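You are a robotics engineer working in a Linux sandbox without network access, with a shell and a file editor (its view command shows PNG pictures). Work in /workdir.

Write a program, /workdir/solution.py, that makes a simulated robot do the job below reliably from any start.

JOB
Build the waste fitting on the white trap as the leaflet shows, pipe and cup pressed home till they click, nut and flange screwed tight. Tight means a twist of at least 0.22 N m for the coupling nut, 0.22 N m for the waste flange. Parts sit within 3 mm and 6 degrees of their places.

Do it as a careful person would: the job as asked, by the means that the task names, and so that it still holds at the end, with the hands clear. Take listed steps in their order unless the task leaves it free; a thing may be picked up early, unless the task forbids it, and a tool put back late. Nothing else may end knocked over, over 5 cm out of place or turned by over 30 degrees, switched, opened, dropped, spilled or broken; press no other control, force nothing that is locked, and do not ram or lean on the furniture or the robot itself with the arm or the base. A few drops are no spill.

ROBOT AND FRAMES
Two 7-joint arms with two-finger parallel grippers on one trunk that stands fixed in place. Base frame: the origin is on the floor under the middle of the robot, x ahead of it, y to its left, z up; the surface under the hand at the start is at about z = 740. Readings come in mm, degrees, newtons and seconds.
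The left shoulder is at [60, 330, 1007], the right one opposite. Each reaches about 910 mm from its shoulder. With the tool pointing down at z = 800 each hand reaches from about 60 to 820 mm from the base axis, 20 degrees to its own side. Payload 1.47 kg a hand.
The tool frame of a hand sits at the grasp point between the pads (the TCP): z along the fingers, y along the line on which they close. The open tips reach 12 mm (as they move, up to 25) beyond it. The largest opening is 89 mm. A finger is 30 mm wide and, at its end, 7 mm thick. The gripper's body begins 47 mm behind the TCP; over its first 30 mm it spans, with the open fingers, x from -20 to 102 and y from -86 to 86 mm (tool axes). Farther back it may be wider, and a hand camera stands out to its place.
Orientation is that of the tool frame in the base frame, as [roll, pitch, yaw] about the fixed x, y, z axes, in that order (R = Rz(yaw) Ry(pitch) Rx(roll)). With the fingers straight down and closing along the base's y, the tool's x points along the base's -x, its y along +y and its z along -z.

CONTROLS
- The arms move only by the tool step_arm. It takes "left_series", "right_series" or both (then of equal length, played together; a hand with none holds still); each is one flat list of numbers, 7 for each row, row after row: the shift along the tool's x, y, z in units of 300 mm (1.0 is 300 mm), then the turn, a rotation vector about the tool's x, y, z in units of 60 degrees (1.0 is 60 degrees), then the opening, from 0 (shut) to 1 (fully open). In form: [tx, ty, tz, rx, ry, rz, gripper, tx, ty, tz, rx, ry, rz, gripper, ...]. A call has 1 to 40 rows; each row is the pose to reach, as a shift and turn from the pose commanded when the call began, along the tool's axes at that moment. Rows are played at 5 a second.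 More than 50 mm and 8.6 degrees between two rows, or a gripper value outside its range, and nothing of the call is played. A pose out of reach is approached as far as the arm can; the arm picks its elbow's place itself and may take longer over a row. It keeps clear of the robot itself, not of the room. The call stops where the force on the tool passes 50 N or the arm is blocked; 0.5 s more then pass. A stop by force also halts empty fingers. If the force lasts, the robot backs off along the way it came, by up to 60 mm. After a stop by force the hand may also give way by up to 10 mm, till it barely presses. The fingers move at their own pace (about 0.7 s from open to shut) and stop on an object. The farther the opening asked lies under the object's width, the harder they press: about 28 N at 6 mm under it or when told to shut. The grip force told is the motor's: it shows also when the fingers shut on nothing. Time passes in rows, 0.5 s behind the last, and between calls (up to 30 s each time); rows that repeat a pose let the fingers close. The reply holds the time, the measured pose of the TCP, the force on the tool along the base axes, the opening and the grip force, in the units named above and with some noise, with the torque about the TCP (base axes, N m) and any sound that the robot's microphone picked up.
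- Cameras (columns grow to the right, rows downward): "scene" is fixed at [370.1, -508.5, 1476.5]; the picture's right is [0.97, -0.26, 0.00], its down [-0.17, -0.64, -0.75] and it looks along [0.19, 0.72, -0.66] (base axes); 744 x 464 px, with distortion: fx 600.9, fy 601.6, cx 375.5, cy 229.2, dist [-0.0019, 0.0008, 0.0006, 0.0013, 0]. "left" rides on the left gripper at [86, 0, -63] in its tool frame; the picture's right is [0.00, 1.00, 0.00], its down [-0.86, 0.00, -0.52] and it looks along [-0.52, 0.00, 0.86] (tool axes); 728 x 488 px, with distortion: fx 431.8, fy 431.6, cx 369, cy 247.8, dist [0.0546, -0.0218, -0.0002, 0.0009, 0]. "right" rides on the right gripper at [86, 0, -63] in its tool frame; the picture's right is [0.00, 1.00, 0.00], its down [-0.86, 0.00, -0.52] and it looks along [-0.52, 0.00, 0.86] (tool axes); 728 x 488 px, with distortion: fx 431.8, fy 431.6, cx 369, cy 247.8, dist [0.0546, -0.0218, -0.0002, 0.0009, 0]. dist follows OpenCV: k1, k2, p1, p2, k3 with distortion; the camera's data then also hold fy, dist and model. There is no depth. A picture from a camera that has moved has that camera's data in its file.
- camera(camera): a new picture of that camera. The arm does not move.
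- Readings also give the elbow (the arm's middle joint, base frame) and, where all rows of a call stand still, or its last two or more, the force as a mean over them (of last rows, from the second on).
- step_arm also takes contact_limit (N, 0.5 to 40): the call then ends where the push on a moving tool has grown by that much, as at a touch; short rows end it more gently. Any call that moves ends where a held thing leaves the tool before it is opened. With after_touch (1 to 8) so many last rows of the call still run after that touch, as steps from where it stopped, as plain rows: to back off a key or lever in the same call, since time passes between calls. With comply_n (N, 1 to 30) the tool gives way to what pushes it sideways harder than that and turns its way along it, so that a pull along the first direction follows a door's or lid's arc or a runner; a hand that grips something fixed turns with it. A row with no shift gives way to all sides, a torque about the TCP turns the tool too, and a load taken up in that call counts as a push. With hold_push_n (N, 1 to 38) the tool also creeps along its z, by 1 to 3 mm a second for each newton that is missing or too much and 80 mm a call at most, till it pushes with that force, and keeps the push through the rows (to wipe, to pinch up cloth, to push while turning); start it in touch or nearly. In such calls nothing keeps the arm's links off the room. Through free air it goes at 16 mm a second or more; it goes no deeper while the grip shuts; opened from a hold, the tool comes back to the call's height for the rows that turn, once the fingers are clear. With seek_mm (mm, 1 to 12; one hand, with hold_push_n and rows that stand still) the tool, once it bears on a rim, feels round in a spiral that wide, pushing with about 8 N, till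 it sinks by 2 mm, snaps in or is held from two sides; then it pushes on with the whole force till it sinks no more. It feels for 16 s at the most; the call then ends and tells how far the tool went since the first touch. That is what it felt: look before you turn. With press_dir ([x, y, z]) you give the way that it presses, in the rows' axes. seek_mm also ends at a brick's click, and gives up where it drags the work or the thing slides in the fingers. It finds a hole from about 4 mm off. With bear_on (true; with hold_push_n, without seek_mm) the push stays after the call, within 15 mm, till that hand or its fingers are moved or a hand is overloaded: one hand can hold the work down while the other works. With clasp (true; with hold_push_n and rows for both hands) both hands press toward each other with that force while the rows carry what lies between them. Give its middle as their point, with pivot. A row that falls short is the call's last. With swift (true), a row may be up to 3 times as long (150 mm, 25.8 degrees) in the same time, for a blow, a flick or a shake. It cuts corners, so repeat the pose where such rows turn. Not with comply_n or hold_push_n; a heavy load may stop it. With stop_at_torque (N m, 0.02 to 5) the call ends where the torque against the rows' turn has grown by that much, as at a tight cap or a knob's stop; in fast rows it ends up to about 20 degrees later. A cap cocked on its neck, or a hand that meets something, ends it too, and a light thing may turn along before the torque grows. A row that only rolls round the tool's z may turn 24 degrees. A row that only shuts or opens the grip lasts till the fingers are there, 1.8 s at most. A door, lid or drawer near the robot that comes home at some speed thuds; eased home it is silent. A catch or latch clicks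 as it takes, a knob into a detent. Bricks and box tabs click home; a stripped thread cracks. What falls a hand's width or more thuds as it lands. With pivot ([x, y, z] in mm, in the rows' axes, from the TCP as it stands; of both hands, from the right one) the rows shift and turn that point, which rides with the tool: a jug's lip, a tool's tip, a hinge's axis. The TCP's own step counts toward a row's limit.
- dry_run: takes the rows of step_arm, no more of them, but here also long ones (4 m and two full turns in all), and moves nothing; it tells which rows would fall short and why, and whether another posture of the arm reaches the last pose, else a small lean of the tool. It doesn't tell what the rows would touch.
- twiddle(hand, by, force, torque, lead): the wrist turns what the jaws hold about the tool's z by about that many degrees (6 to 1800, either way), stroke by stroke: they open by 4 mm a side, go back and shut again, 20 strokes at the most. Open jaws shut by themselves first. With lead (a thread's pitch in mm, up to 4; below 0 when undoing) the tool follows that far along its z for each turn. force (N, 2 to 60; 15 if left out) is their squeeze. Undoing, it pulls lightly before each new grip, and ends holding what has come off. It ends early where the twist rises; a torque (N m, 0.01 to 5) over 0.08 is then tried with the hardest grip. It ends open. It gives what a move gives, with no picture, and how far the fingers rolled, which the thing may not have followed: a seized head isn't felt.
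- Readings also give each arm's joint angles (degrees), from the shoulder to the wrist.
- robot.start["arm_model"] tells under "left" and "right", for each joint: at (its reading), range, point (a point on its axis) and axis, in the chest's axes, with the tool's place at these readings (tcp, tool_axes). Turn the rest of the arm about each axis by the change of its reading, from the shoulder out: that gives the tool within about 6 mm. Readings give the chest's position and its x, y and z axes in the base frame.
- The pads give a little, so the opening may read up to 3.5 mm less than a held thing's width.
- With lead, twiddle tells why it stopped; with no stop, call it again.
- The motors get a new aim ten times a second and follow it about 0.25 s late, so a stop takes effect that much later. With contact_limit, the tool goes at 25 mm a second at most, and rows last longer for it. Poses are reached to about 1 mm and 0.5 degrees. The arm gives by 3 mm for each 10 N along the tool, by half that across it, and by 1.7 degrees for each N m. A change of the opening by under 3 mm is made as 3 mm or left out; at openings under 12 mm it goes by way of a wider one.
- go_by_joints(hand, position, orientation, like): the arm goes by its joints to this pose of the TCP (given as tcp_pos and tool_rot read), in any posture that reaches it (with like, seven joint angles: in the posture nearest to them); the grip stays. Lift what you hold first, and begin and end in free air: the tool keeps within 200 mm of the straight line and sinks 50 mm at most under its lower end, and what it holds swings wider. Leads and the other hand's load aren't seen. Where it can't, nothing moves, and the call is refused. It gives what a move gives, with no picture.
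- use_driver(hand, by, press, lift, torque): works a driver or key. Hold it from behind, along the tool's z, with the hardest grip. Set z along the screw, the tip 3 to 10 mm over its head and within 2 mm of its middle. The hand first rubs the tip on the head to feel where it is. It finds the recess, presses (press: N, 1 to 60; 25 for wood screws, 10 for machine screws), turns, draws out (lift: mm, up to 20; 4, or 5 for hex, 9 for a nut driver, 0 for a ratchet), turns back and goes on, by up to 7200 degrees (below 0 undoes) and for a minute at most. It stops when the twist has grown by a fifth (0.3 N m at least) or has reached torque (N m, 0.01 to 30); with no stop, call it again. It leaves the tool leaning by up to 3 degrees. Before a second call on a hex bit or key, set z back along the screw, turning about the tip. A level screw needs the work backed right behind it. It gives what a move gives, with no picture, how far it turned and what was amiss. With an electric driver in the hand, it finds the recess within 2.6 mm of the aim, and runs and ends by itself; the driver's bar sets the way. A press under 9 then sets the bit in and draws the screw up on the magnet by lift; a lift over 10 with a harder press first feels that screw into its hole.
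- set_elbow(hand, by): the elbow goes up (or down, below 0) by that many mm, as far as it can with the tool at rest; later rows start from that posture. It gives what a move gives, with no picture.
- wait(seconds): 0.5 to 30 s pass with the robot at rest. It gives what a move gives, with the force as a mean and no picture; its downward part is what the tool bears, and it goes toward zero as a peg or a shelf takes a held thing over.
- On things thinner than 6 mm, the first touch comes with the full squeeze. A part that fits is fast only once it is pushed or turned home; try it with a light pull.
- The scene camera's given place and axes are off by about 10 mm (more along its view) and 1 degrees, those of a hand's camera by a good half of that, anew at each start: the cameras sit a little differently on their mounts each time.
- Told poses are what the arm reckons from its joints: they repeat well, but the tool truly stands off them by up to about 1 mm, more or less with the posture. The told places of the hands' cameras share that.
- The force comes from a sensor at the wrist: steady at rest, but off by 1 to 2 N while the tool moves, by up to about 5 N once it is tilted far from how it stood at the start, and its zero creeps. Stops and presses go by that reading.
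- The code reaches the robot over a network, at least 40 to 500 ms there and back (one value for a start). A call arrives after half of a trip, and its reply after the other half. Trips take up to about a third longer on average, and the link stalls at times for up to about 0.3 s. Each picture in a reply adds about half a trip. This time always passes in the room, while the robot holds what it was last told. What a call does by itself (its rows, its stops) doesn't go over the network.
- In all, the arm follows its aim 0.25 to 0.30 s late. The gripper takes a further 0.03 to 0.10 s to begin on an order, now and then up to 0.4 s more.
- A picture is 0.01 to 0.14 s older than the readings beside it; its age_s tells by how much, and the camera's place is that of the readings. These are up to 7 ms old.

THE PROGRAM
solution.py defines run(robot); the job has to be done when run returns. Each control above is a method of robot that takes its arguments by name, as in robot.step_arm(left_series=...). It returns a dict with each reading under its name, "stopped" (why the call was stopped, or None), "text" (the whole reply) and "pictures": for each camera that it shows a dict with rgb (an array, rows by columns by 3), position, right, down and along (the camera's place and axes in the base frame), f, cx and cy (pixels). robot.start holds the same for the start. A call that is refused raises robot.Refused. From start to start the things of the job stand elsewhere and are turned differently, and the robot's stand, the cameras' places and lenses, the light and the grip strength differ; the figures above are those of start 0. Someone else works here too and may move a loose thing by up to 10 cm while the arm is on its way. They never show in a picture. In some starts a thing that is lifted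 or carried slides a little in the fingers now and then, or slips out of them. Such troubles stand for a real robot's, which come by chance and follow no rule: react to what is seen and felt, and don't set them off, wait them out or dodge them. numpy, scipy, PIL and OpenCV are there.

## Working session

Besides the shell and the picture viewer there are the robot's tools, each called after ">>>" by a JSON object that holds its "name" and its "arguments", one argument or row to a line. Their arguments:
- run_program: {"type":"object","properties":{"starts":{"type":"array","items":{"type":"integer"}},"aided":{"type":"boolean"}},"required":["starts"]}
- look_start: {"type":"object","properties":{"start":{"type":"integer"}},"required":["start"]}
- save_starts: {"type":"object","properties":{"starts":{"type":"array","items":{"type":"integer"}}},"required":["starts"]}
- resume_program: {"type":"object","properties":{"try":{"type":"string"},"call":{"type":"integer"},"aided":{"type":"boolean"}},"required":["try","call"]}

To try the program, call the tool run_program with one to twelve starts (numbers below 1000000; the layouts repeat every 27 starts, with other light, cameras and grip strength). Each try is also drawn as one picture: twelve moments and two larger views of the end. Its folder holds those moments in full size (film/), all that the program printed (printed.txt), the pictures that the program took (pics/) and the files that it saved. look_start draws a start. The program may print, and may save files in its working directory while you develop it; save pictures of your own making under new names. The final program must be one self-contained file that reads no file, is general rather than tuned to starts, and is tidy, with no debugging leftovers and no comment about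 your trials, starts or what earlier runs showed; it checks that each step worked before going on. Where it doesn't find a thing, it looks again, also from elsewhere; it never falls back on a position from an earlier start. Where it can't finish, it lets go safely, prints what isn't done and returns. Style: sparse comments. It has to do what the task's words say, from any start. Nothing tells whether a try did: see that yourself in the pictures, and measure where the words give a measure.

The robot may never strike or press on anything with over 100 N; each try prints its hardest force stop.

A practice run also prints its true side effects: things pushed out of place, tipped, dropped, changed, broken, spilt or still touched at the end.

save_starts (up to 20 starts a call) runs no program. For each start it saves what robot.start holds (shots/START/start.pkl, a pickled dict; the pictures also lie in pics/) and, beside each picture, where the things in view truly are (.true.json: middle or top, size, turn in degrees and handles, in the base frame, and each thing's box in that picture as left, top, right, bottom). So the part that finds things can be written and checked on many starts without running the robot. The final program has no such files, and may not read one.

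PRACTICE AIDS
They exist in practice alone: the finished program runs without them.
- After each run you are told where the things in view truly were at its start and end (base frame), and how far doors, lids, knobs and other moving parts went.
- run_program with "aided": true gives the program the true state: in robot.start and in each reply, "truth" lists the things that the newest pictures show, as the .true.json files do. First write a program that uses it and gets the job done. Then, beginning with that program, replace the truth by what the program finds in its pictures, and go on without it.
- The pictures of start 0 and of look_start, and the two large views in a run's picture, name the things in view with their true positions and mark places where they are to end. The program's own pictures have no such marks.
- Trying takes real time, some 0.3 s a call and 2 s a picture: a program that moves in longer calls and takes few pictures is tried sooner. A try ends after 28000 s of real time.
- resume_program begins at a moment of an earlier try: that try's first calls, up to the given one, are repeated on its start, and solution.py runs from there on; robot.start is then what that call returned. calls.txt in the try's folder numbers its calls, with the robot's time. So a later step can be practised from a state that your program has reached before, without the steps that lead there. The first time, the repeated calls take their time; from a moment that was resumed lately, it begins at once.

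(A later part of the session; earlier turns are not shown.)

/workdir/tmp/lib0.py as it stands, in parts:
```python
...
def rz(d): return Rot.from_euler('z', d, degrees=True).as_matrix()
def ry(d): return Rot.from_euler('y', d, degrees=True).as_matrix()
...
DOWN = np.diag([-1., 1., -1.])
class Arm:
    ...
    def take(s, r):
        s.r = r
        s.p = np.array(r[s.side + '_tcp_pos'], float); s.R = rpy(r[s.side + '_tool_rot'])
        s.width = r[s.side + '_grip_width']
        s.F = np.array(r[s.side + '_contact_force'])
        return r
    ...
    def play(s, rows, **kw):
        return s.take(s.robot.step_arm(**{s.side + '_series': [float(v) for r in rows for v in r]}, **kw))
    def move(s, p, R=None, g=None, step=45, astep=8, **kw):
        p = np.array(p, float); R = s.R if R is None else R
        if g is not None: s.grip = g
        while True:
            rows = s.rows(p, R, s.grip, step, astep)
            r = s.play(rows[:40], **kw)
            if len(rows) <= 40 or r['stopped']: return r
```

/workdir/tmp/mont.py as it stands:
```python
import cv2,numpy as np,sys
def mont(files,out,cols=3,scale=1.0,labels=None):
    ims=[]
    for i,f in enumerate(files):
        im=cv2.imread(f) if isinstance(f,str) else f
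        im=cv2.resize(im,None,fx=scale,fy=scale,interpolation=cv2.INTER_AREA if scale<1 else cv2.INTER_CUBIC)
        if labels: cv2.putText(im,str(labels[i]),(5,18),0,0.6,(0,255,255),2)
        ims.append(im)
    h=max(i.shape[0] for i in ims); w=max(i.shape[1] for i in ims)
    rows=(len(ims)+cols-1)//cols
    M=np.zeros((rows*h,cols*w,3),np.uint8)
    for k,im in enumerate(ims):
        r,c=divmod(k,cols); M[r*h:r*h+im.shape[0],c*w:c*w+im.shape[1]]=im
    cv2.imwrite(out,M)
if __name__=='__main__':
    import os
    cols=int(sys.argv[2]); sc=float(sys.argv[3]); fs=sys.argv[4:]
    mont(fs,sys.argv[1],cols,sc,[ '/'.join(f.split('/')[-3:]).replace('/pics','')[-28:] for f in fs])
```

View /workdir/tmp/m1.png

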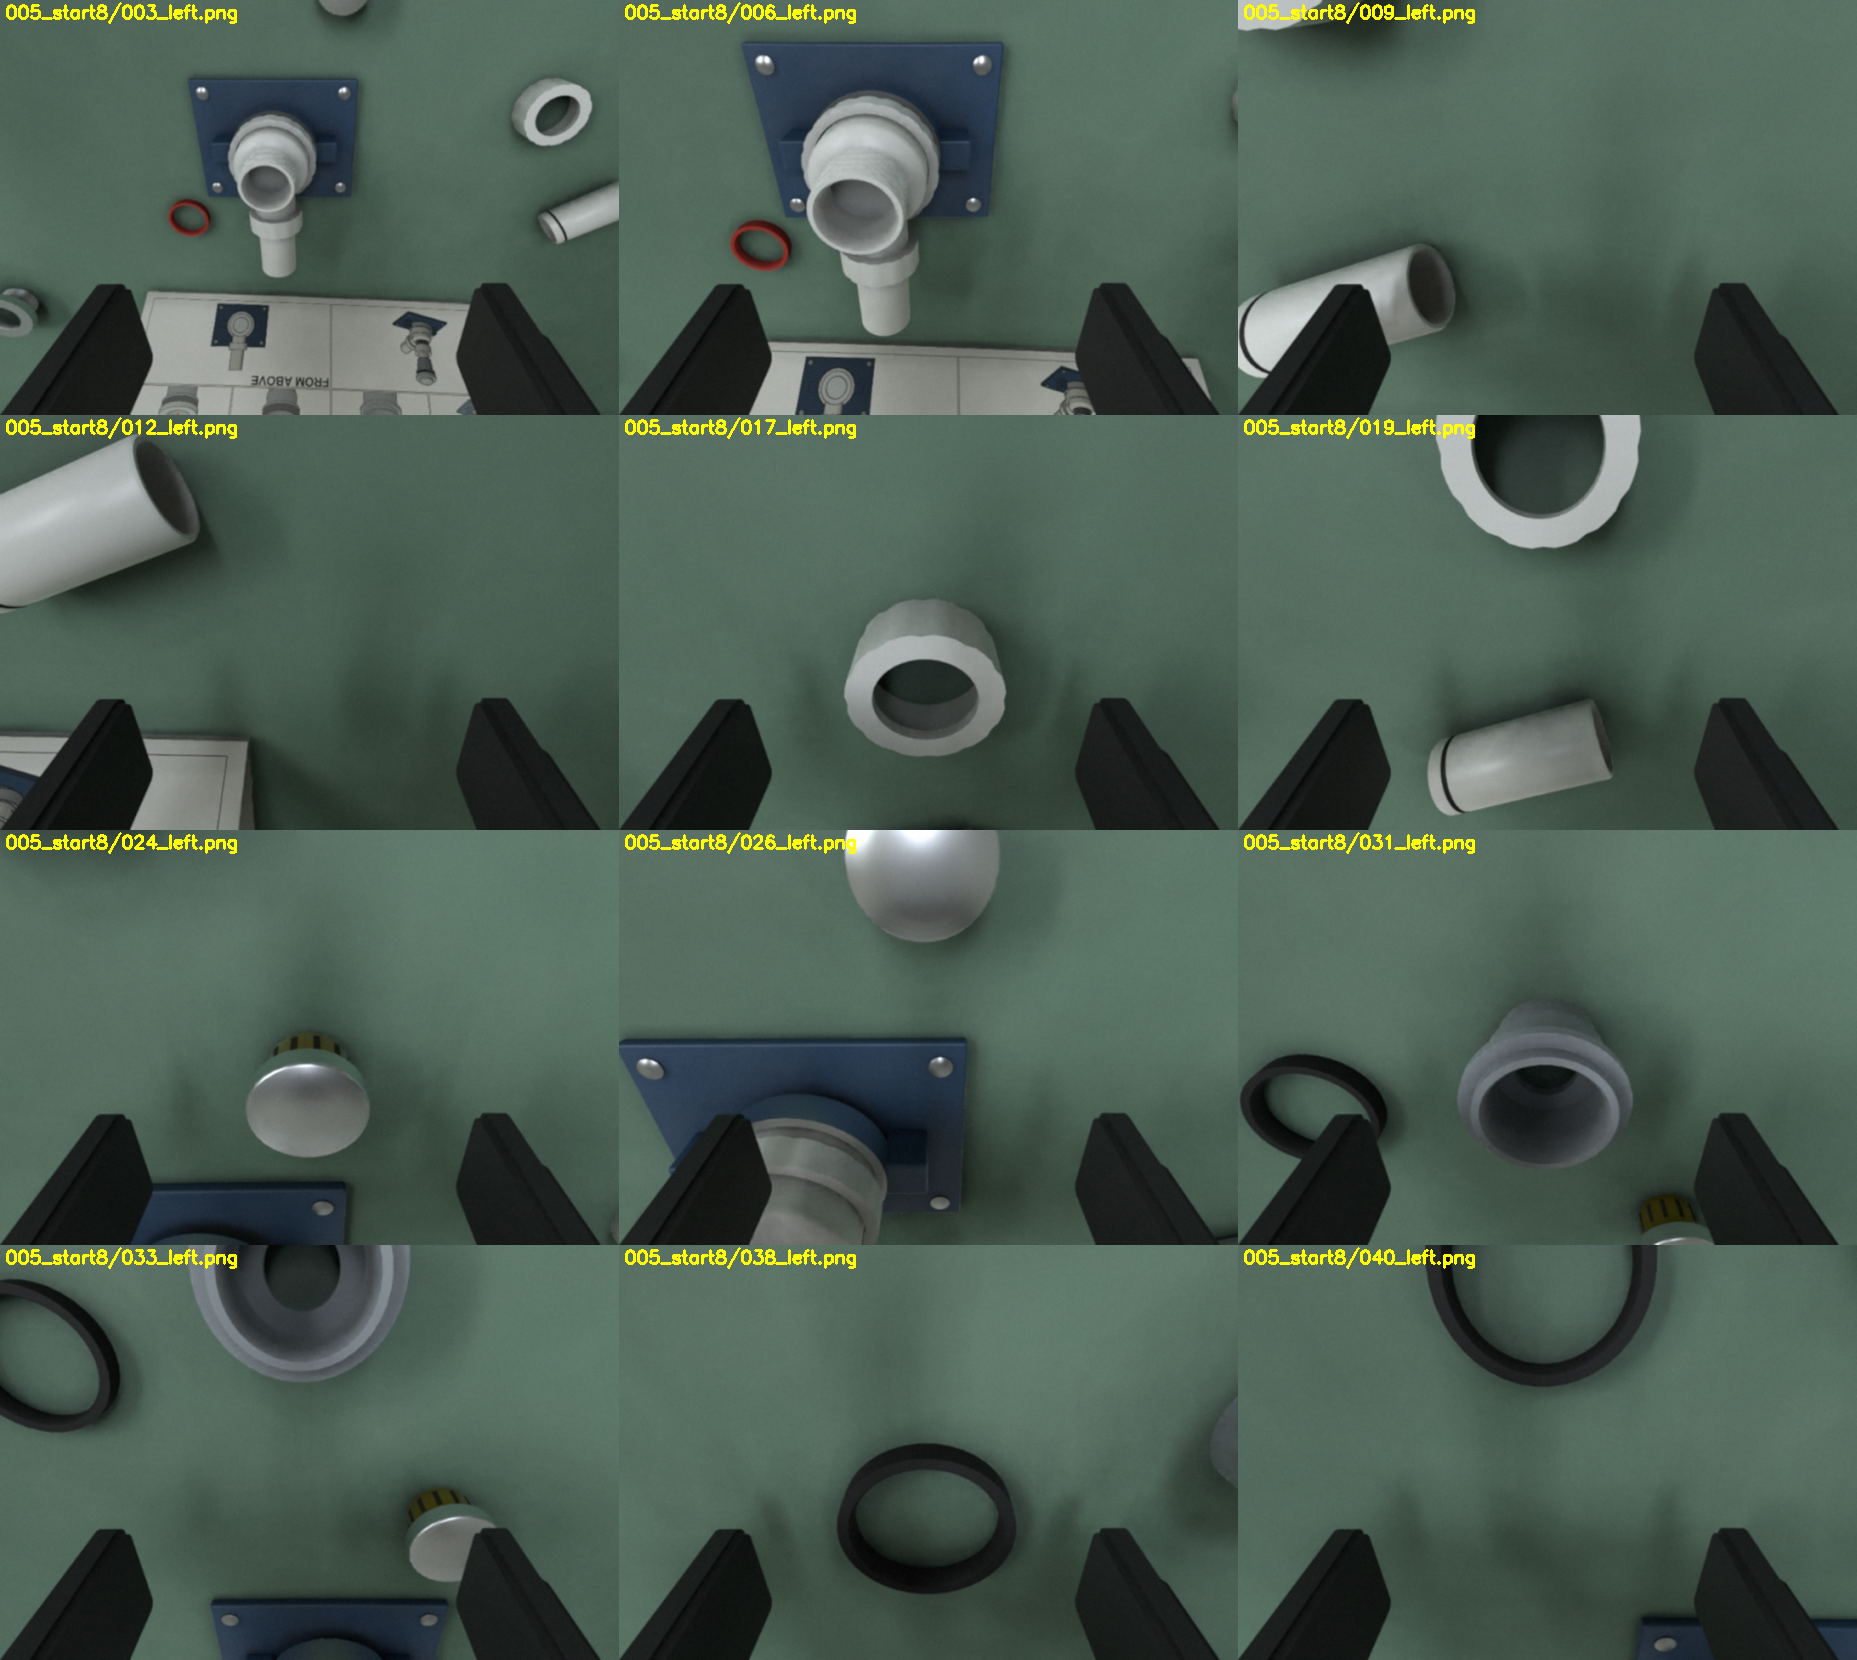

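```bash
cd /workdir; cat >> tmp/lib0.py <<'E'

class Kin:
    def __init__(s, start, side):
        m = start['arm_model'][side]
        C = np.array(start['chest axes']).T; o = np.array(start['chest position'])
        s.q0 = np.array(m['at']); s.lim = np.array(m['range'])
        s.pt = np.array(m['point']) @ C.T + o
        ax = np.array(m['axis']) @ C.T; s.ax = ax / np.linalg.norm(ax, axis=1)[:, None]
        s.p0 = C @ m['tcp'] + o; s.R0 = C @ np.array(m['tool_axes']).T
        s.K = np.array([np.cross(np.eye(3), a) for a in s.ax])
    def fk(s, q):
        R, t = np.eye(3), np.zeros(3); pts, axs = [], []
        for K, a, c, d in zip(s.K, s.ax, s.pt, np.radians(q - s.q0)):
            pts.append(R @ c + t); axs.append(R @ a)
            Q = np.eye(3) + np.sin(d) * K + (1 - np.cos(d)) * K @ K
            t = t + R @ (c - Q @ c); R = R @ Q
        return R @ s.p0 + t, R @ s.R0, np.array(pts), np.array(axs)
    def ik(s, p, R, q, w=(1, 1, .05, 1, 1, 1, 1)):
        q = np.array(q, float); W = np.array(w, float)
        for _ in range(60):
            fp, fR, pts, axs = s.fk(q)
            e = np.r_[(p - fp) / 300, Rot.from_matrix(R @ fR.T).as_rotvec()]
            if np.linalg.norm(e) < 1e-3: return q
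            J = np.r_[np.cross(axs, fp - pts).T / 300, axs.T]
            d = W * (J.T @ np.linalg.solve((J * W) @ J.T + 1e-3 * np.eye(6), e))
            q = np.clip(q + np.degrees(d) * min(1, .4 / np.abs(d).max()), s.lim[:, 0] + 3, s.lim[:, 1] - 3)
        return None
E
python3 - <<'E'
import sys,pickle; sys.path.insert(0,'tmp')
from lib0 import *
np.set_printoptions(precision=1,suppress=True,linewidth=150)
d=pickle.load(open('shots/8/start.pkl','rb'))
for side in ('left','right'):
    K=Kin(d,side)
    print(K.fk(np.array(d[side+'_joint angles']))[:2],d[side+'_tcp_pos'])
    p,R,pts,axs=K.fk(np.zeros(7)); print(p,R,pts,axs,sep='\n')
K=Kin(d,'left')
print(K.fk(np.array([175.5, -71.9, -91.7, 70.4, -72.4, 94.4, -113.6]))[0])
for p in [(600,80,850),(600,80,950),(600,-60,850),(750,330,750),(780,330,750),(350,100,750)]:
    print(p,K.ik(np.array(p),DOWN,[20,10,0,90,0,80,-150]),K.ik(np.array(p),rz(180)@DOWN,[20,10,0,90,0,80,0]))
E
cat tmp/lib0.py > solution.py; cat >> solution.py <<'E'

def run(robot):
    np.set_printoptions(precision=1,suppress=True,linewidth=150)
    L, Rr = Arm(robot, 'left'), Arm(robot, 'right')
    Rr.move([350, -520, 1100], DOWN)
    K = Kin(robot.start, 'left')
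    FW = rz(180) @ DOWN
    def show(tag): print(tag, L.r['clock'], L.p, L.r['left_tool_rot'], L.r['left_joint angles'], L.r['left_elbow'], L.r['stopped'], [l for l in L.r['text'].split('\n') if ':' not in l or 'reach' in l])
    p = np.array([520, 200, 1000.])
    q = K.ik(p, FW, [20, 10, 0, 90, 0, 80, 0]); print(q)
    L.take(robot.go_by_joints(hand='left', position=list(p), orientation=[180, 0, 0], like=list(q))); show('joints'); print(L.r['text'])
    for p in [(600, 80, 950), (600, -60, 900), (400, 100, 900), (350, 100, 850), (750, 350, 850), (600, 80, 950), (600, 80, 950), (450, 400, 900), (600, 80, 950)]:
        L.move(p, FW); show(p)
    L.move([600, 80, 950], rz(90) @ FW); show('yaw90')
    L.move([600, 80, 950], rz(-80) @ FW); show('yaw-80')
    L.move([600, 80, 950], rz(-25) @ FW); show('yaw-25')
    robot.camera(camera='scene')
    L.move([600, 80, 950], rz(-25) @ ry(-90) @ FW); show('horizontal')
    robot.camera(camera='scene'); robot.camera(camera='left')
    L.move([600, 80, 900]); show('horizontal')
    L.move([600, 80, 950], rz(-70) @ ry(-90) @ FW); show('horizontal')
    robot.camera(camera='scene'); robot.camera(camera='left')
    L.move([600, 80, 950], FW); show('down')
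    print(robot.dry_run(left_series=[1.0, 0, 0, 0, 0, 0, 1.]))
E
```

```text
(array([ 563.1,  311.6, 1025.5]), array([[-1., -0.,  0.],
       [-0.,  1., -0.],
       [-0., -0., -1.]])) [563.5, 311.3, 1025.4]
[ -40.9  330.2 1889.3]
[[-1. -0.  0.]
 [ 0. -1. -0.]
 [ 0. -0.  1.]]
[[  60.   330.2 1007. ]
 [  60.   330.2 1007. ]
 [  60.   330.2 1300. ]
 [ 112.5  330.2 1300. ]
 [  35.   330.3 1642.5]
 [  35.   330.3 1642.5]
 [ -41.   330.2 1739.5]]
[[ 0.  0. -1.]
 [ 0.  1.  0.]
 [ 0. -0. -1.]
 [ 0.  1. -0.]
 [ 0.  0. -1.]
 [ 0.  1.  0.]
 [-0.  0. -1.]]
(array([ 418.7, -196. , 1022.8]), array([[-1., -0.,  0.],
       [-0.,  1., -0.],
       [-0., -0., -1.]])) [419.0, -196.4, 1022.7]
[ -41.2 -329.8 1889.2]
[[-1. -0.  0.]
 [ 0. -1. -0.]
 [ 0. -0.  1.]]
[[  59.8 -329.8 1007. ]
 [  59.8 -329.8 1007. ]
 [  59.8 -329.8 1300. ]
 [ 112.4 -329.8 1300. ]
 [  34.9 -329.8 1642.5]
 [  34.9 -329.8 1642.5]
 [ -41.2 -329.8 1739.4]]
[[ 0.  0.  1.]
 [ 0.  1.  0.]
 [-0. -0.  1.]
 [ 0.  1.  0.]
 [-0. -0.  1.]
 [ 0.  1.  0.]
 [ 0. -0.  1.]]
[577.  -51.4 899.8]
(600, 80, 850) [  24.7   30.8    0.2   94.6   -0.2   54.6 -155. ] [24.8 30.8  0.  94.6 -0.  54.6 24.9]
(600, 80, 950) [  24.7   25.1    0.2   86.3   -0.1   68.5 -155.1] [24.8 25.2  0.  86.3 -0.  68.5 24.9]
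(600, -60, 850) [  35.4   46.     0.7   69.2   -0.5   64.8 -143.9] [35.6 46.   0.4 69.2 -0.3 64.8 36. ]
(750, 330, 750) None [ 0.5 60.3 -0.9 60.7  0.9 59.  -0.4]
(780, 330, 750) None [ 0.3 73.2 -0.9 36.9  0.9 69.9 -0.2]
(350, 100, 750) [  37.5    9.1    0.9  149.7   -0.4   21.2 -141.3] [ 37.5   9.1   0.9 149.7  -0.4  21.2  38.7]
```

>>> {"name": "run_program", "arguments": {
  "starts": [8]
}}

```text
start 8: the program ran to its end; ended at 48 s after 24 calls; force stops 0; side effects: none; picture: runs/006_start8/film.png
truly, at the start (base frame, mm): pipe seal middle [680.0, -43.0, 744.0], turned -177.0 degrees; waste gasket middle [401.0, -64.0, 744.0], turned 22.0 degrees; basin plug middle [478.0, 103.0, 755.0], turned 108.0 degrees; tail pipe middle [668.0, 343.0, 756.0], turned 76.0 degrees; coupling nut middle [572.0, 280.0, 751.0], turned 167.0 degrees; waste cup middle [368.0, 38.0, 762.0], turned -33.0 degrees; waste flange middle [795.0, -257.0, 754.0], turned -97.0 degrees; leaflet middle [887.0, 98.0, 873.0], turned -93.0 degrees
truly, at the end (base frame, mm): pipe seal middle [680.0, -43.0, 744.0], turned -177.0 degrees; waste gasket middle [401.0, -64.0, 744.0], turned 22.0 degrees; basin plug middle [478.0, 103.0, 755.0], turned 108.0 degrees; tail pipe middle [668.0, 343.0, 756.0], turned 76.0 degrees; coupling nut middle [572.0, 280.0, 751.0], turned 167.0 degrees; waste cup middle [368.0, 38.0, 762.0], turned -33.0 degrees; waste flange middle [795.0, -257.0, 754.0], turned -97.0 degrees; leaflet middle [887.0, 98.0, 873.0], turned -93.0 degrees
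.0, 0.0, 0.0], [0.0, 1.0, 0.0], [0.0, 0.0, 1.0]]
(600, 80, 950) 9.4 [599.9  80.3 951.8] [179.9, -0.1, -0.3] [29.0, 25.0, -5.4, 86.4, 2.5, 68.5, 23.0] [211.8, 250.8, 1250.9] None []
(600, -60, 900) 11.0 [600.4 -59.9 899.2] [-179.9, 0.1, 0.3] [37.2, 44.1, -2.4, 64.3, 1.7, 71.8, 35.3] [253.9, 184.9, 1181.0] None []
(400, 100, 900) 13.0 [400.7 100.6 899.7] [179.8, -0.3, -0.2] [36.6, -6.4, -2.6, 135.8, -0.3, 50.2, 34.0] [77.1, 319.9, 1304.1] None []
(350, 100, 850) 14.8 [350.4  99.4 849.1] [-179.9, 0.1, -0.2] [38.2, -7.7, 0.3, 146.9, 0.1, 41.0, 38.2] [70.0, 321.9, 1304.0] None []
(750, 350, 850) 17.8 [748.8 351.2 850.9] [-180.0, 0.2, 0.0] [5.2, 53.6, -13.3, 56.8, 11.3, 70.9, -6.5] [326.2, 318.0, 1140.0] None []
(600, 80, 950) 20.0 [601.1  79.4 949.6] [-179.8, -0.3, 0.2] [32.9, 25.5, -10.0, 86.3, 4.3, 68.3, 22.5] [210.0, 243.9, 1248.9] None []
(600, 80, 950) 21.0 [600.2  79.7 949.6] [-179.9, -0.2, 0.2] [32.8, 25.3, -9.9, 86.6, 4.4, 68.3, 22.3] [210.1, 243.9, 1250.0] None []
(450, 400, 900) 23.2 [450.  401.2 898.9] [179.5, 0.0, 0.0] [14.2, -9.5, -24.3, 138.2, -4.4, 50.7, -7.0] [64.0, 351.0, 1304.0] None []
(600, 80, 950) 25.6 [599.3  77.7 947.5] [-179.5, 0.6, 0.0] [33.7, 26.2, -10.9, 85.4, 4.8, 69.5, 22.2] [212.0, 241.2, 1247.1] None []
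yaw90 28.6 [599.9  79.8 951.2] [179.6, 0.3, 89.8] [43.3, 26.3, -23.5, 86.8, 11.1, 68.7, 107.8] [199.9, 227.1, 1247.9] None []
yaw-80 33.7 [600.7  81.1 950.3] [-180.0, 0.2, -80.1] [23.5, 25.3, 1.6, 86.1, -1.0, 68.8, -54.7] [218.1, 260.0, 1248.9] None []
yaw-25 35.8 [599.8  79.4 949.2] [-180.0, 0.2, -25.1] [29.4, 25.4, -5.7, 86.1, 2.6, 68.9, -1.9] [213.1, 249.8, 1249.1] None []
horizontal 39.2 [599.3  80.5 950.7] [79.9, -89.8, 75.2] [12.9, 39.5, 13.5, 133.6, -1.4, -82.1, -8.1] [277.1, 268.0, 1200.9] None []
horizontal 40.8 [600.8  80.2 899.2] [72.2, -89.8, 83.0] [13.8, 49.5, 12.2, 128.6, -2.9, -87.1, -8.9] [306.0, 258.0, 1157.8] None []
horizontal 42.7 [599.   79.6 950.2] [-165.8, -89.8, -84.2] [-0.5, 50.6, 1.6, 102.3, -72.1, -79.5, 25.2] [320.1, 330.8, 1151.9] None []
down 47.7 [601.   80.5 950. ] [180.0, 0.0, 0.2] [-19.3, 41.4, 63.4, 84.1, -37.3, 77.4, 46.6] [275.0, 354.8, 1211.2] None []
{'stopped': None, 'text': 'left hand would fall short: row 1 (row 1: the arm is stretched; short by 190.0 mm and 0.0 degrees; no clear posture reaches the last pose from here)', 'left hand would fall short': 'row 1 (row 1: the arm is stretched; short by 190.0 mm and 0.0 degrees; no clear posture reaches the last pose from here)', 'pictures': {}}
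```

```bash
cd /workdir; head -c 1800 runs/006_start8/printed.txt; ls runs/006_start8/pics/*png;  python3 tmp/mont.py tmp/m1.png 2 1.0 $(ls runs/006_start8/pics/*.png | tail -5)
```

```text
[ 16.1   0.5  -0.3 110.9  -0.   68.6  15.8]
joints 7.0 [519.6 200.3 999.4] [180.0, 0.2, 0.2] [25.4, 0.5, -9.7, 110.9, 0.2, 68.7, 15.8] [112.9, 315.0, 1300.2] None []
clock: 7.0
left_tcp_pos: [519.6, 200.3, 999.4]
left_tool_rot: [180.0, 0.2, 0.2]
left_contact_force: [-0.2, -0.2, 0.4]
left_moment: [0.03, -0.03, 0.01]
left_grip_width: 88.8
left_grip_force: 0.1
left_joint angles: [25.4, 0.5, -9.7, 110.9, 0.2, 68.7, 15.8]
left_elbow: [112.9, 315.0, 1300.2]
right_tcp_pos: [350.6, -518.6, 1100.0]
right_tool_rot: [-180.0, 0.0, 180.0]
right_contact_force: [0.3, -0.2, 0.1]
right_moment: [0.03, 0.06, -0.01]
right_grip_width: 88.8
right_grip_force: 0.0
right_joint angles: [59.1, -61.5, -47.5, 114.8, -43.6, 109.8, -166.4]
right_elbow: [-30.0, -555.9, 1177.9]
chest position: [-0.1, 0.2, 1007.0]
chest axes: [[1.0, 0.0, 0.0], [0.0, 1.0, 0.0], [0.0, 0.0, 1.0]]
(600, 80, 950) 9.4 [599.9  80.3 951.8] [179.9, -0.1, -0.3] [29.0, 25.0, -5.4, 86.4, 2.5, 68.5, 23.0] [211.8, 250.8, 1250.9] None []
(600, -60, 900) 11.0 [600.4 -59.9 899.2] [-179.9, 0.1, 0.3] [37.2, 44.1, -2.4, 64.3, 1.7, 71.8, 35.3] [253.9, 184.9, 1181.0] None []
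(400, 100, 900) 13.0 [400.7 100.6 899.7] [179.8, -0.3, -0.2] [36.6, -6.4, -2.6, 135.8, -0.3, 50.2, 34.0] [77.1, 319.9, 1304.1] None []
(350, 100, 850) 14.8 [350.4  99.4 849.1] [-179.9, 0.1, -0.2] [38.2, -7.7, 0.3, 146.9, 0.1, 41.0, 38.2] [70.0, 321.9, 1304.0] None []
(750, 350, 850) 17.8 [748.8 351.2 850.9] [-180.0, 0.2, 0.0] [5.2, 53.6, -13.3, 56.8, 11.3, 70.9, -6.5] [326.2, 318.0, 1140.0] None []
(600, 80, 950) 20.0 [601.1  79.4 949.6] [-179.8, -0.3, 0.2] [32.9, 25.5, -10.0, 86.3, 4.3, 68.3, 22.5] [210.0, 243.9, 1248.9] None []
(600, 80, 950) 21.0 [600.2  79.7 949.6] [-179.9, -0.2, 0.2] [32.8, 25.3, -9.9, 86.6, 4.4, 68.3, 22.3] [210.1, 243.9, 1250.0] None []
(450, 400,runs/006_start8/pics/000_left.png
runs/006_start8/pics/000_right.png
runs/006_start8/pics/000_scene.png
runs/006_start8/pics/020_scene.png
runs/006_start8/pics/022_scene.png
runs/006_start8/pics/023_left.png
runs/006_start8/pics/026_scene.png
runs/006_start8/pics/027_left.png
```

View /workdir/tmp/m1.png

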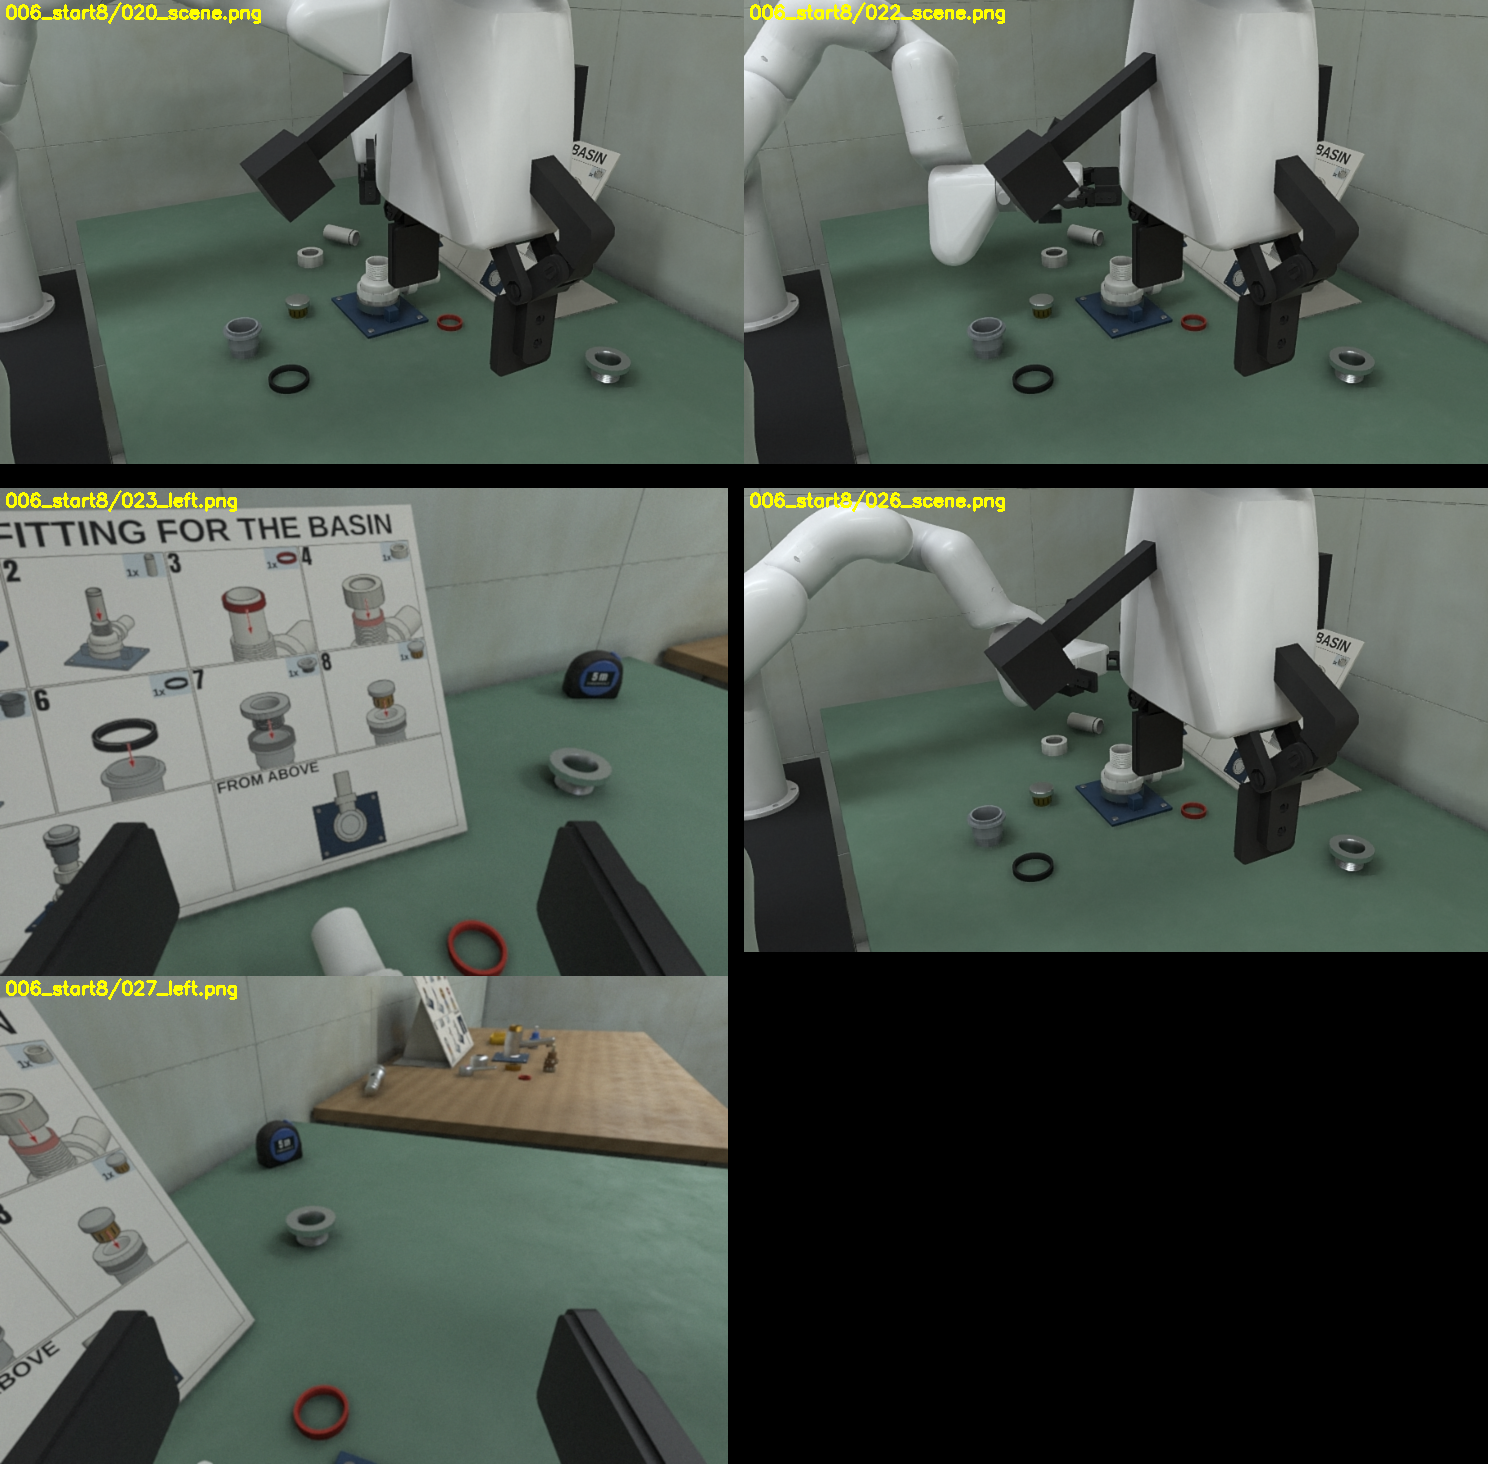

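```bash
cd /workdir; cat > tmp/cam0.py <<'E'
import json, numpy as np, cv2
from scipy.spatial.transform import Rotation as Rot
def load(png):
    j=json.load(open(png[:-4]+'.json')); j['rgb']=cv2.imread(png)[:,:,::-1].copy(); return j
class Cam:
    def __init__(s,pic,mount=np.zeros(6)):
        s.pic=pic
        s.K=np.array([[pic['f'],0,pic['cx']],[0,pic['fy'],pic['cy']],[0,0,1.]]); s.d=np.array(pic['dist'],float)
        A=np.array([pic['right'],pic['down'],pic['along']],float).T; u,_,v=np.linalg.svd(A); s.A0=u@v; s.c0=np.array(pic['position'],float)
        s.set(mount)
    def set(s,m):
        s.c=s.c0+s.A0@m[:3]; s.A=s.A0@Rot.from_rotvec(m[3:],degrees=True).as_matrix(); return s
    def px(s,P):
        q=(np.asarray(P,float)-s.c)@s.A; x,y=q[...,0]/q[...,2],q[...,1]/q[...,2]; r=x*x+y*y
        k1,k2,p1,p2,k3=s.d; g=1+r*(k1+r*(k2+r*k3))
        return np.stack([s.K[0,0]*(x*g+2*p1*x*y+p2*(r+2*x*x))+s.K[0,2],s.K[1,1]*(y*g+p1*(r+2*y*y)+2*p2*x*y)+s.K[1,2]],-1)
    def ray(s,uv):
        n=cv2.undistortPoints(np.array(uv,float).reshape(-1,1,2),s.K,s.d).reshape(-1,2)
        return np.c_[n,np.ones(len(n))]@s.A.T
    def on(s,uv,z):
        r=s.ray(uv); return s.c+r*((z-s.c[2])/r[:,2])[:,None]
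def tri(cams,uvs):
    A=np.zeros((3,3));b=np.zeros(3)
    for c,uv in zip(cams,uvs):
        r=c.ray([uv])[0]; r/=np.linalg.norm(r); M=np.eye(3)-np.outer(r,r); A+=M;b+=M@c.c
    return np.linalg.solve(A,b)
E
python3 - <<'E'
import sys; sys.path.insert(0,'tmp')
from cam0 import *
np.set_printoptions(precision=1,suppress=True,linewidth=150)
a=Cam(load('runs/005_start8/pics/003_left.png')); b=Cam(load('runs/005_start8/pics/006_left.png'))
s=1/.85
for u,v in [((266,188),(855-619,214)),((202,93),(765-619,64)),((345,93),(982-619,64)),((217,187),(797-619,204)),((341,187),(973-619,204)),((189,78),(742-619,42)),((358,79),(1004-619,42)),((279,270),(886-619,325))]:
    print(tri([a,b],[np.array(u)*s,np.array(v)*s]), b.on([np.array(v)*s],745))
E
```

```text
[597.7  45.4 826.7] [[648.1  25.4 745. ]]
[551.5 -14.8 741.8] [[550.8 -13.4 745. ]]
[549.5 106.3 747.5] [[549.9 106.6 745. ]]
[640.9 -13.9 743.2] [[640.2 -13.1 745. ]]
[635.4 106.3 752.5] [[639.8 107.2 745. ]]
[539.9 -23.7 742.7] [[540. -23. 745.]]
[538.2 116.5 749.4] [[538.9 117.5 745. ]]
[699.8  48.8 797.4] [[758.9  40.3 745. ]]
```

```bash
cd /workdir; cat tmp/lib0.py > solution.py; cat >> solution.py <<'E'

def run(robot):
    np.set_printoptions(precision=2,suppress=True,linewidth=150)
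    L, Rr = Arm(robot, 'left'), Arm(robot, 'right')
    Rr.move([250, -620, 1100], DOWN)
    K = Kin(robot.start, 'left')
    FW = rz(180) @ DOWN
    p = np.array([520, 200, 1000.])
    q = K.ik(p, FW, [20, 10, 0, 90, 0, 80, 0])
    L.take(robot.go_by_joints(hand='left', position=list(p), orientation=[180, 0, 0], like=list(q)))
    def err(p, R): return L.p - p, Rot.from_matrix(L.R @ R.T).as_rotvec(degrees=True)
    p = np.array([595, 47, 900.])
    L.move(p, FW); print('move', *err(p, FW))
    for i in range(2): L.take(robot.wait(seconds=0.5)); print('wait', *err(p, FW))
    for i in range(4): L.move(p, FW); print('fix', *err(p, FW))
    for k in range(12):
        d = np.array([[.3, 0, 0], [0, .3, 0], [-.3, 0, 0], [0, -.3, 0]][k // 3])
        L.play([list(d / 300) + [0, 0, 0, 1]]); print('small', d, *err(p, FW))
    for yaw in (-150, -90, -25, 40, 110):
        for z, tilt in ((860, 0), (940, 0)):
            R = rz(yaw) @ FW
            L.move([595, 47, z], R); robot.camera(camera='left')
    for yaw, t in ((-25, 30), (-90, 40), (50, 35)):
        R = rz(yaw) @ ry(-t) @ FW
        L.move(np.array([595, 47, 810]) - 110 * R[:, 2], R); robot.camera(camera='left')
    L.move([595, 47, 950], FW)
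    for n in ['coupling nut', 'tail pipe', 'basin plug', 'waste cup', 'waste gasket', 'pipe seal']:
        T = {t['name']: t for t in robot.start['truth']}
        T.update({t['name']: t for t in robot.camera(camera='scene')['truth']} if n == 'tail pipe' else {})
        c = np.array(T[n]['centre']); top = T[n]['foot_top_z'][1]
        L.move([c[0], c[1], 900], FW)
        L.move([c[0], c[1], top + 45], FW); robot.camera(camera='left')
        L.move([c[0], c[1], 900], FW)
        R = rz(-90) @ FW
        L.move([c[0], c[1], 900], R); L.move([c[0], c[1] + 30, top + 70], R); robot.camera(camera='left')
        L.move([c[0], c[1], 900], R)
        if c[0] < 650:
            R = rz(70) @ ry(25) @ FW
            L.move(c + [0, 0, 60] - 60 * R[:, 2] , R); L.move(c - 85 * R[:, 2] , R); robot.camera(camera='left')
        L.move([L.p[0], L.p[1], 930], L.R); L.move(L.p, FW)
    L.move([400, 450, 1050], FW)
    K = Kin(robot.start, 'right')
    p = np.array([520, -250, 1000.])
    q = K.ik(p, FW, [20, 10, 0, 90, 0, 80, 0])
    Rr.take(robot.go_by_joints(hand='right', position=list(p), orientation=[180, 0, 0], like=list(q)))
    for yaw in (-100, 20, 130):
        Rr.move([595, 47, 900], rz(yaw) @ FW); robot.camera(camera='right')
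    Rr.move([700, -257, 900], FW)
    c = np.array([795, -257, 754.])
    for R, d in ((ry(-20) @ FW, 60), (rz(120) @ FW, 0), (rz(-120) @ FW, 0)):
        Rr.move([700, -257, 900], R)
        Rr.move(c - d * R[:, 2] if d else [760, -257, 830], R); robot.camera(camera='right')
        Rr.move([700, -257, 900], R)
        Rr.move([700, -257, 900], FW)
E
```

```text
(no output)
```

>>> {"name": "run_program", "arguments": {
  "starts": [8],
  "aided": true
}}

```text
start 8: the program ran to its end; ended at 225 s after 145 calls; force stops 0; side effects: none; picture: runs/007_start8/film.png
truly, at the start (base frame, mm): pipe seal middle [680.0, -43.0, 744.0], turned -177.0 degrees; waste gasket middle [401.0, -64.0, 744.0], turned 22.0 degrees; basin plug middle [478.0, 103.0, 755.0], turned 108.0 degrees; tail pipe middle [668.0, 343.0, 756.0], turned 76.0 degrees; coupling nut middle [572.0, 280.0, 751.0], turned 167.0 degrees; waste cup middle [368.0, 38.0, 762.0], turned -33.0 degrees; waste flange middle [795.0, -257.0, 754.0], turned -97.0 degrees; leaflet middle [887.0, 98.0, 873.0], turned -93.0 degrees
truly, at the end (base frame, mm): pipe seal middle [680.0, -43.0, 744.0], turned -177.0 degrees; waste gasket middle [401.0, -64.0, 744.0], turned 22.0 degrees; basin plug middle [478.0, 103.0, 755.0], turned 108.0 degrees; tail pipe middle [668.0, 343.0, 756.0], turned 76.0 degrees; coupling nut middle [572.0, 280.0, 751.0], turned 167.0 degrees; waste cup middle [368.0, 38.0, 762.0], turned -33.0 degrees; waste flange middle [795.0, -257.0, 754.0], turned -97.0 degrees; leaflet middle [887.0, 98.0, 873.0], turned -93.0 degrees
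move [0.5 0.3 1.1] [-0.1 -0.2  0.1]
wait [0.5 0.3 1.1] [-0.1 -0.2  0.1]
wait [0.5 0.3 1.1] [-0.1 -0.2  0.1]
fix [-0.1 -0.5  0.3] [-0.1 -0.2  0.1]
fix [ 0.2 -0.4 -1. ] [0.1 0.2 0.1]
fix [0.6 0.4 0.5] [0.1 0.2 0.1]
fix [-0.6 -0.3  0. ] [-0.1 -0.2 -0.5]
small [0.3 0.  0. ] [-0.4 -0.3  0.1] [-0.1 -0.2 -0.4]
small [0.3 0.  0. ] [-0.4 -0.2  0.1] [-0.1 -0.2 -0.4]
small [0.3 0.  0. ] [0.8 0.2 0.1] [-0.1 -0.2 -0.4]
small [0.  0.3 0. ] [ 0.4 -0.6  0.1] [-0.1 -0.2 -0.4]
small [0.  0.3 0. ] [ 0.4 -0.5  0.1] [-0.1 -0.2 -0.4]
small [0.  0.3 0. ] [ 0.4 -0.5  0.1] [-0.1 -0.2 -0.4]
small [-0.3  0.   0. ] [ 0.4 -0.5  0.1] [-0.1 -0.2 -0.4]
small [-0.3  0.   0. ] [ 0.4 -0.5  0.1] [-0.1 -0.2 -0.4]
small [-0.3  0.   0. ] [-1.  -1.2  0.1] [-0.1 -0.2 -0.4]
small [ 0.  -0.3  0. ] [-0.9 -1.1  0.1] [-0.1 -0.2 -0.4]
small [ 0.  -0.3  0. ] [-0.5  0.   0. ] [-0.1 -0.2 -0.4]
small [ 0.  -0.3  0. ] [-0.6 -0.1  0. ] [-0.1 -0.2 -0.4]
```

```bash
cd /workdir; F=($(ls runs/007_start8/pics/*.png | grep -v /000_ | grep -v scene)); echo ${#F[@]}; python3 tmp/mont.py tmp/m1.png 6 0.42 ${F[@]}
```

```text
35
```

View /workdir/tmp/m1.png

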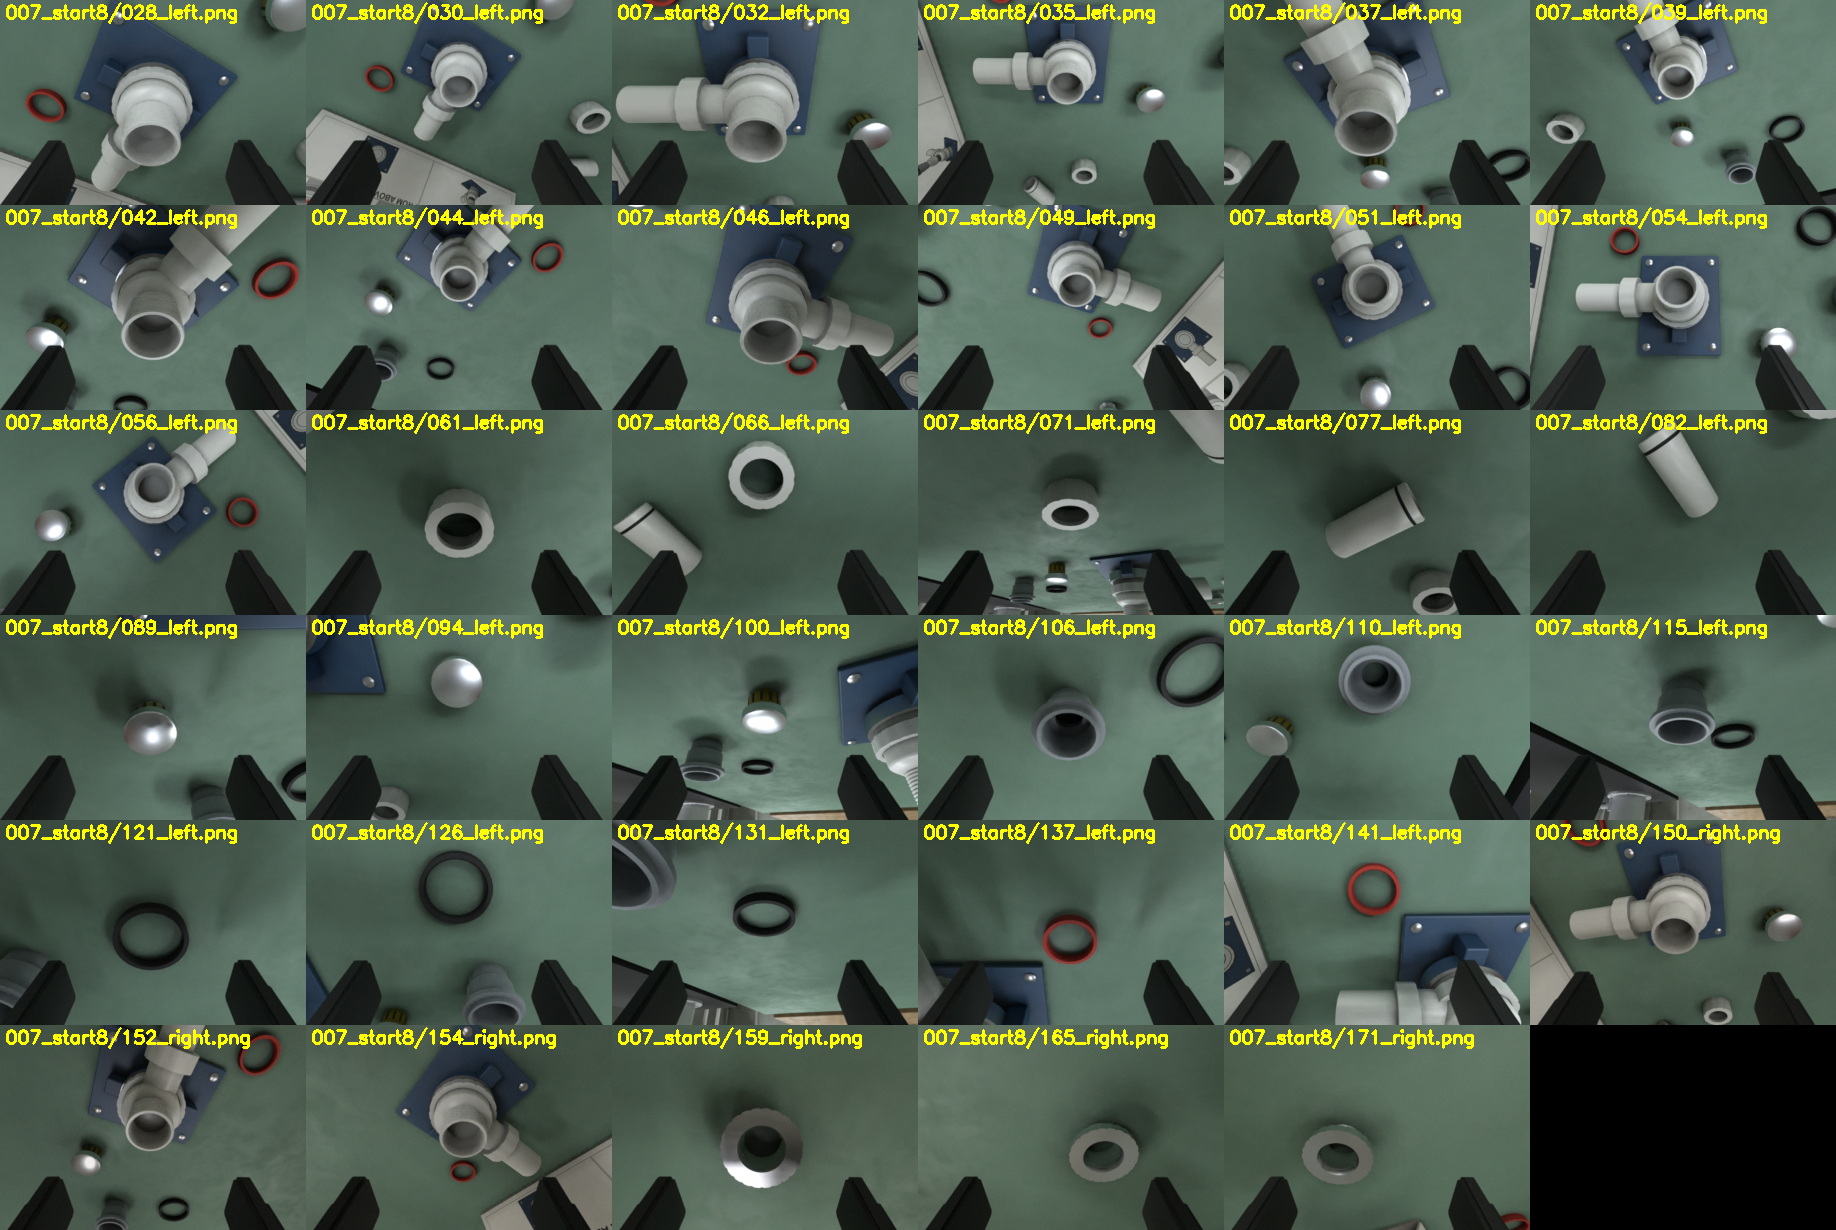

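```bash
cd /workdir; python3 - <<'E'
import cv2,sys
sys.path.insert(0,'tmp')
from mont import mont
P='runs/007_start8/pics/'
def crop(f,x,y,w=110,s=2.7):
    im=cv2.imread(P+f); y=max(y,w); y=min(y,488-w); im=im[y-w:y+w,x-w:x+w]
    im=cv2.convertScaleAbs(im,alpha=1.35)
    return cv2.resize(im,None,fx=s,fy=s,interpolation=cv2.INTER_LANCZOS4)
mont([crop('037_left.png',340,290),crop('054_left.png',350,200),crop('115_left.png',365,230),
crop('106_left.png',360,260),crop('159_right.png',357,290),crop('100_left.png',365,220),
crop('061_left.png',365,270),crop('137_left.png',365,290),crop('077_left.png',365,260,125,2.37)],'tmp/m1.png',3,1)
E
```

```text
(no output)
```

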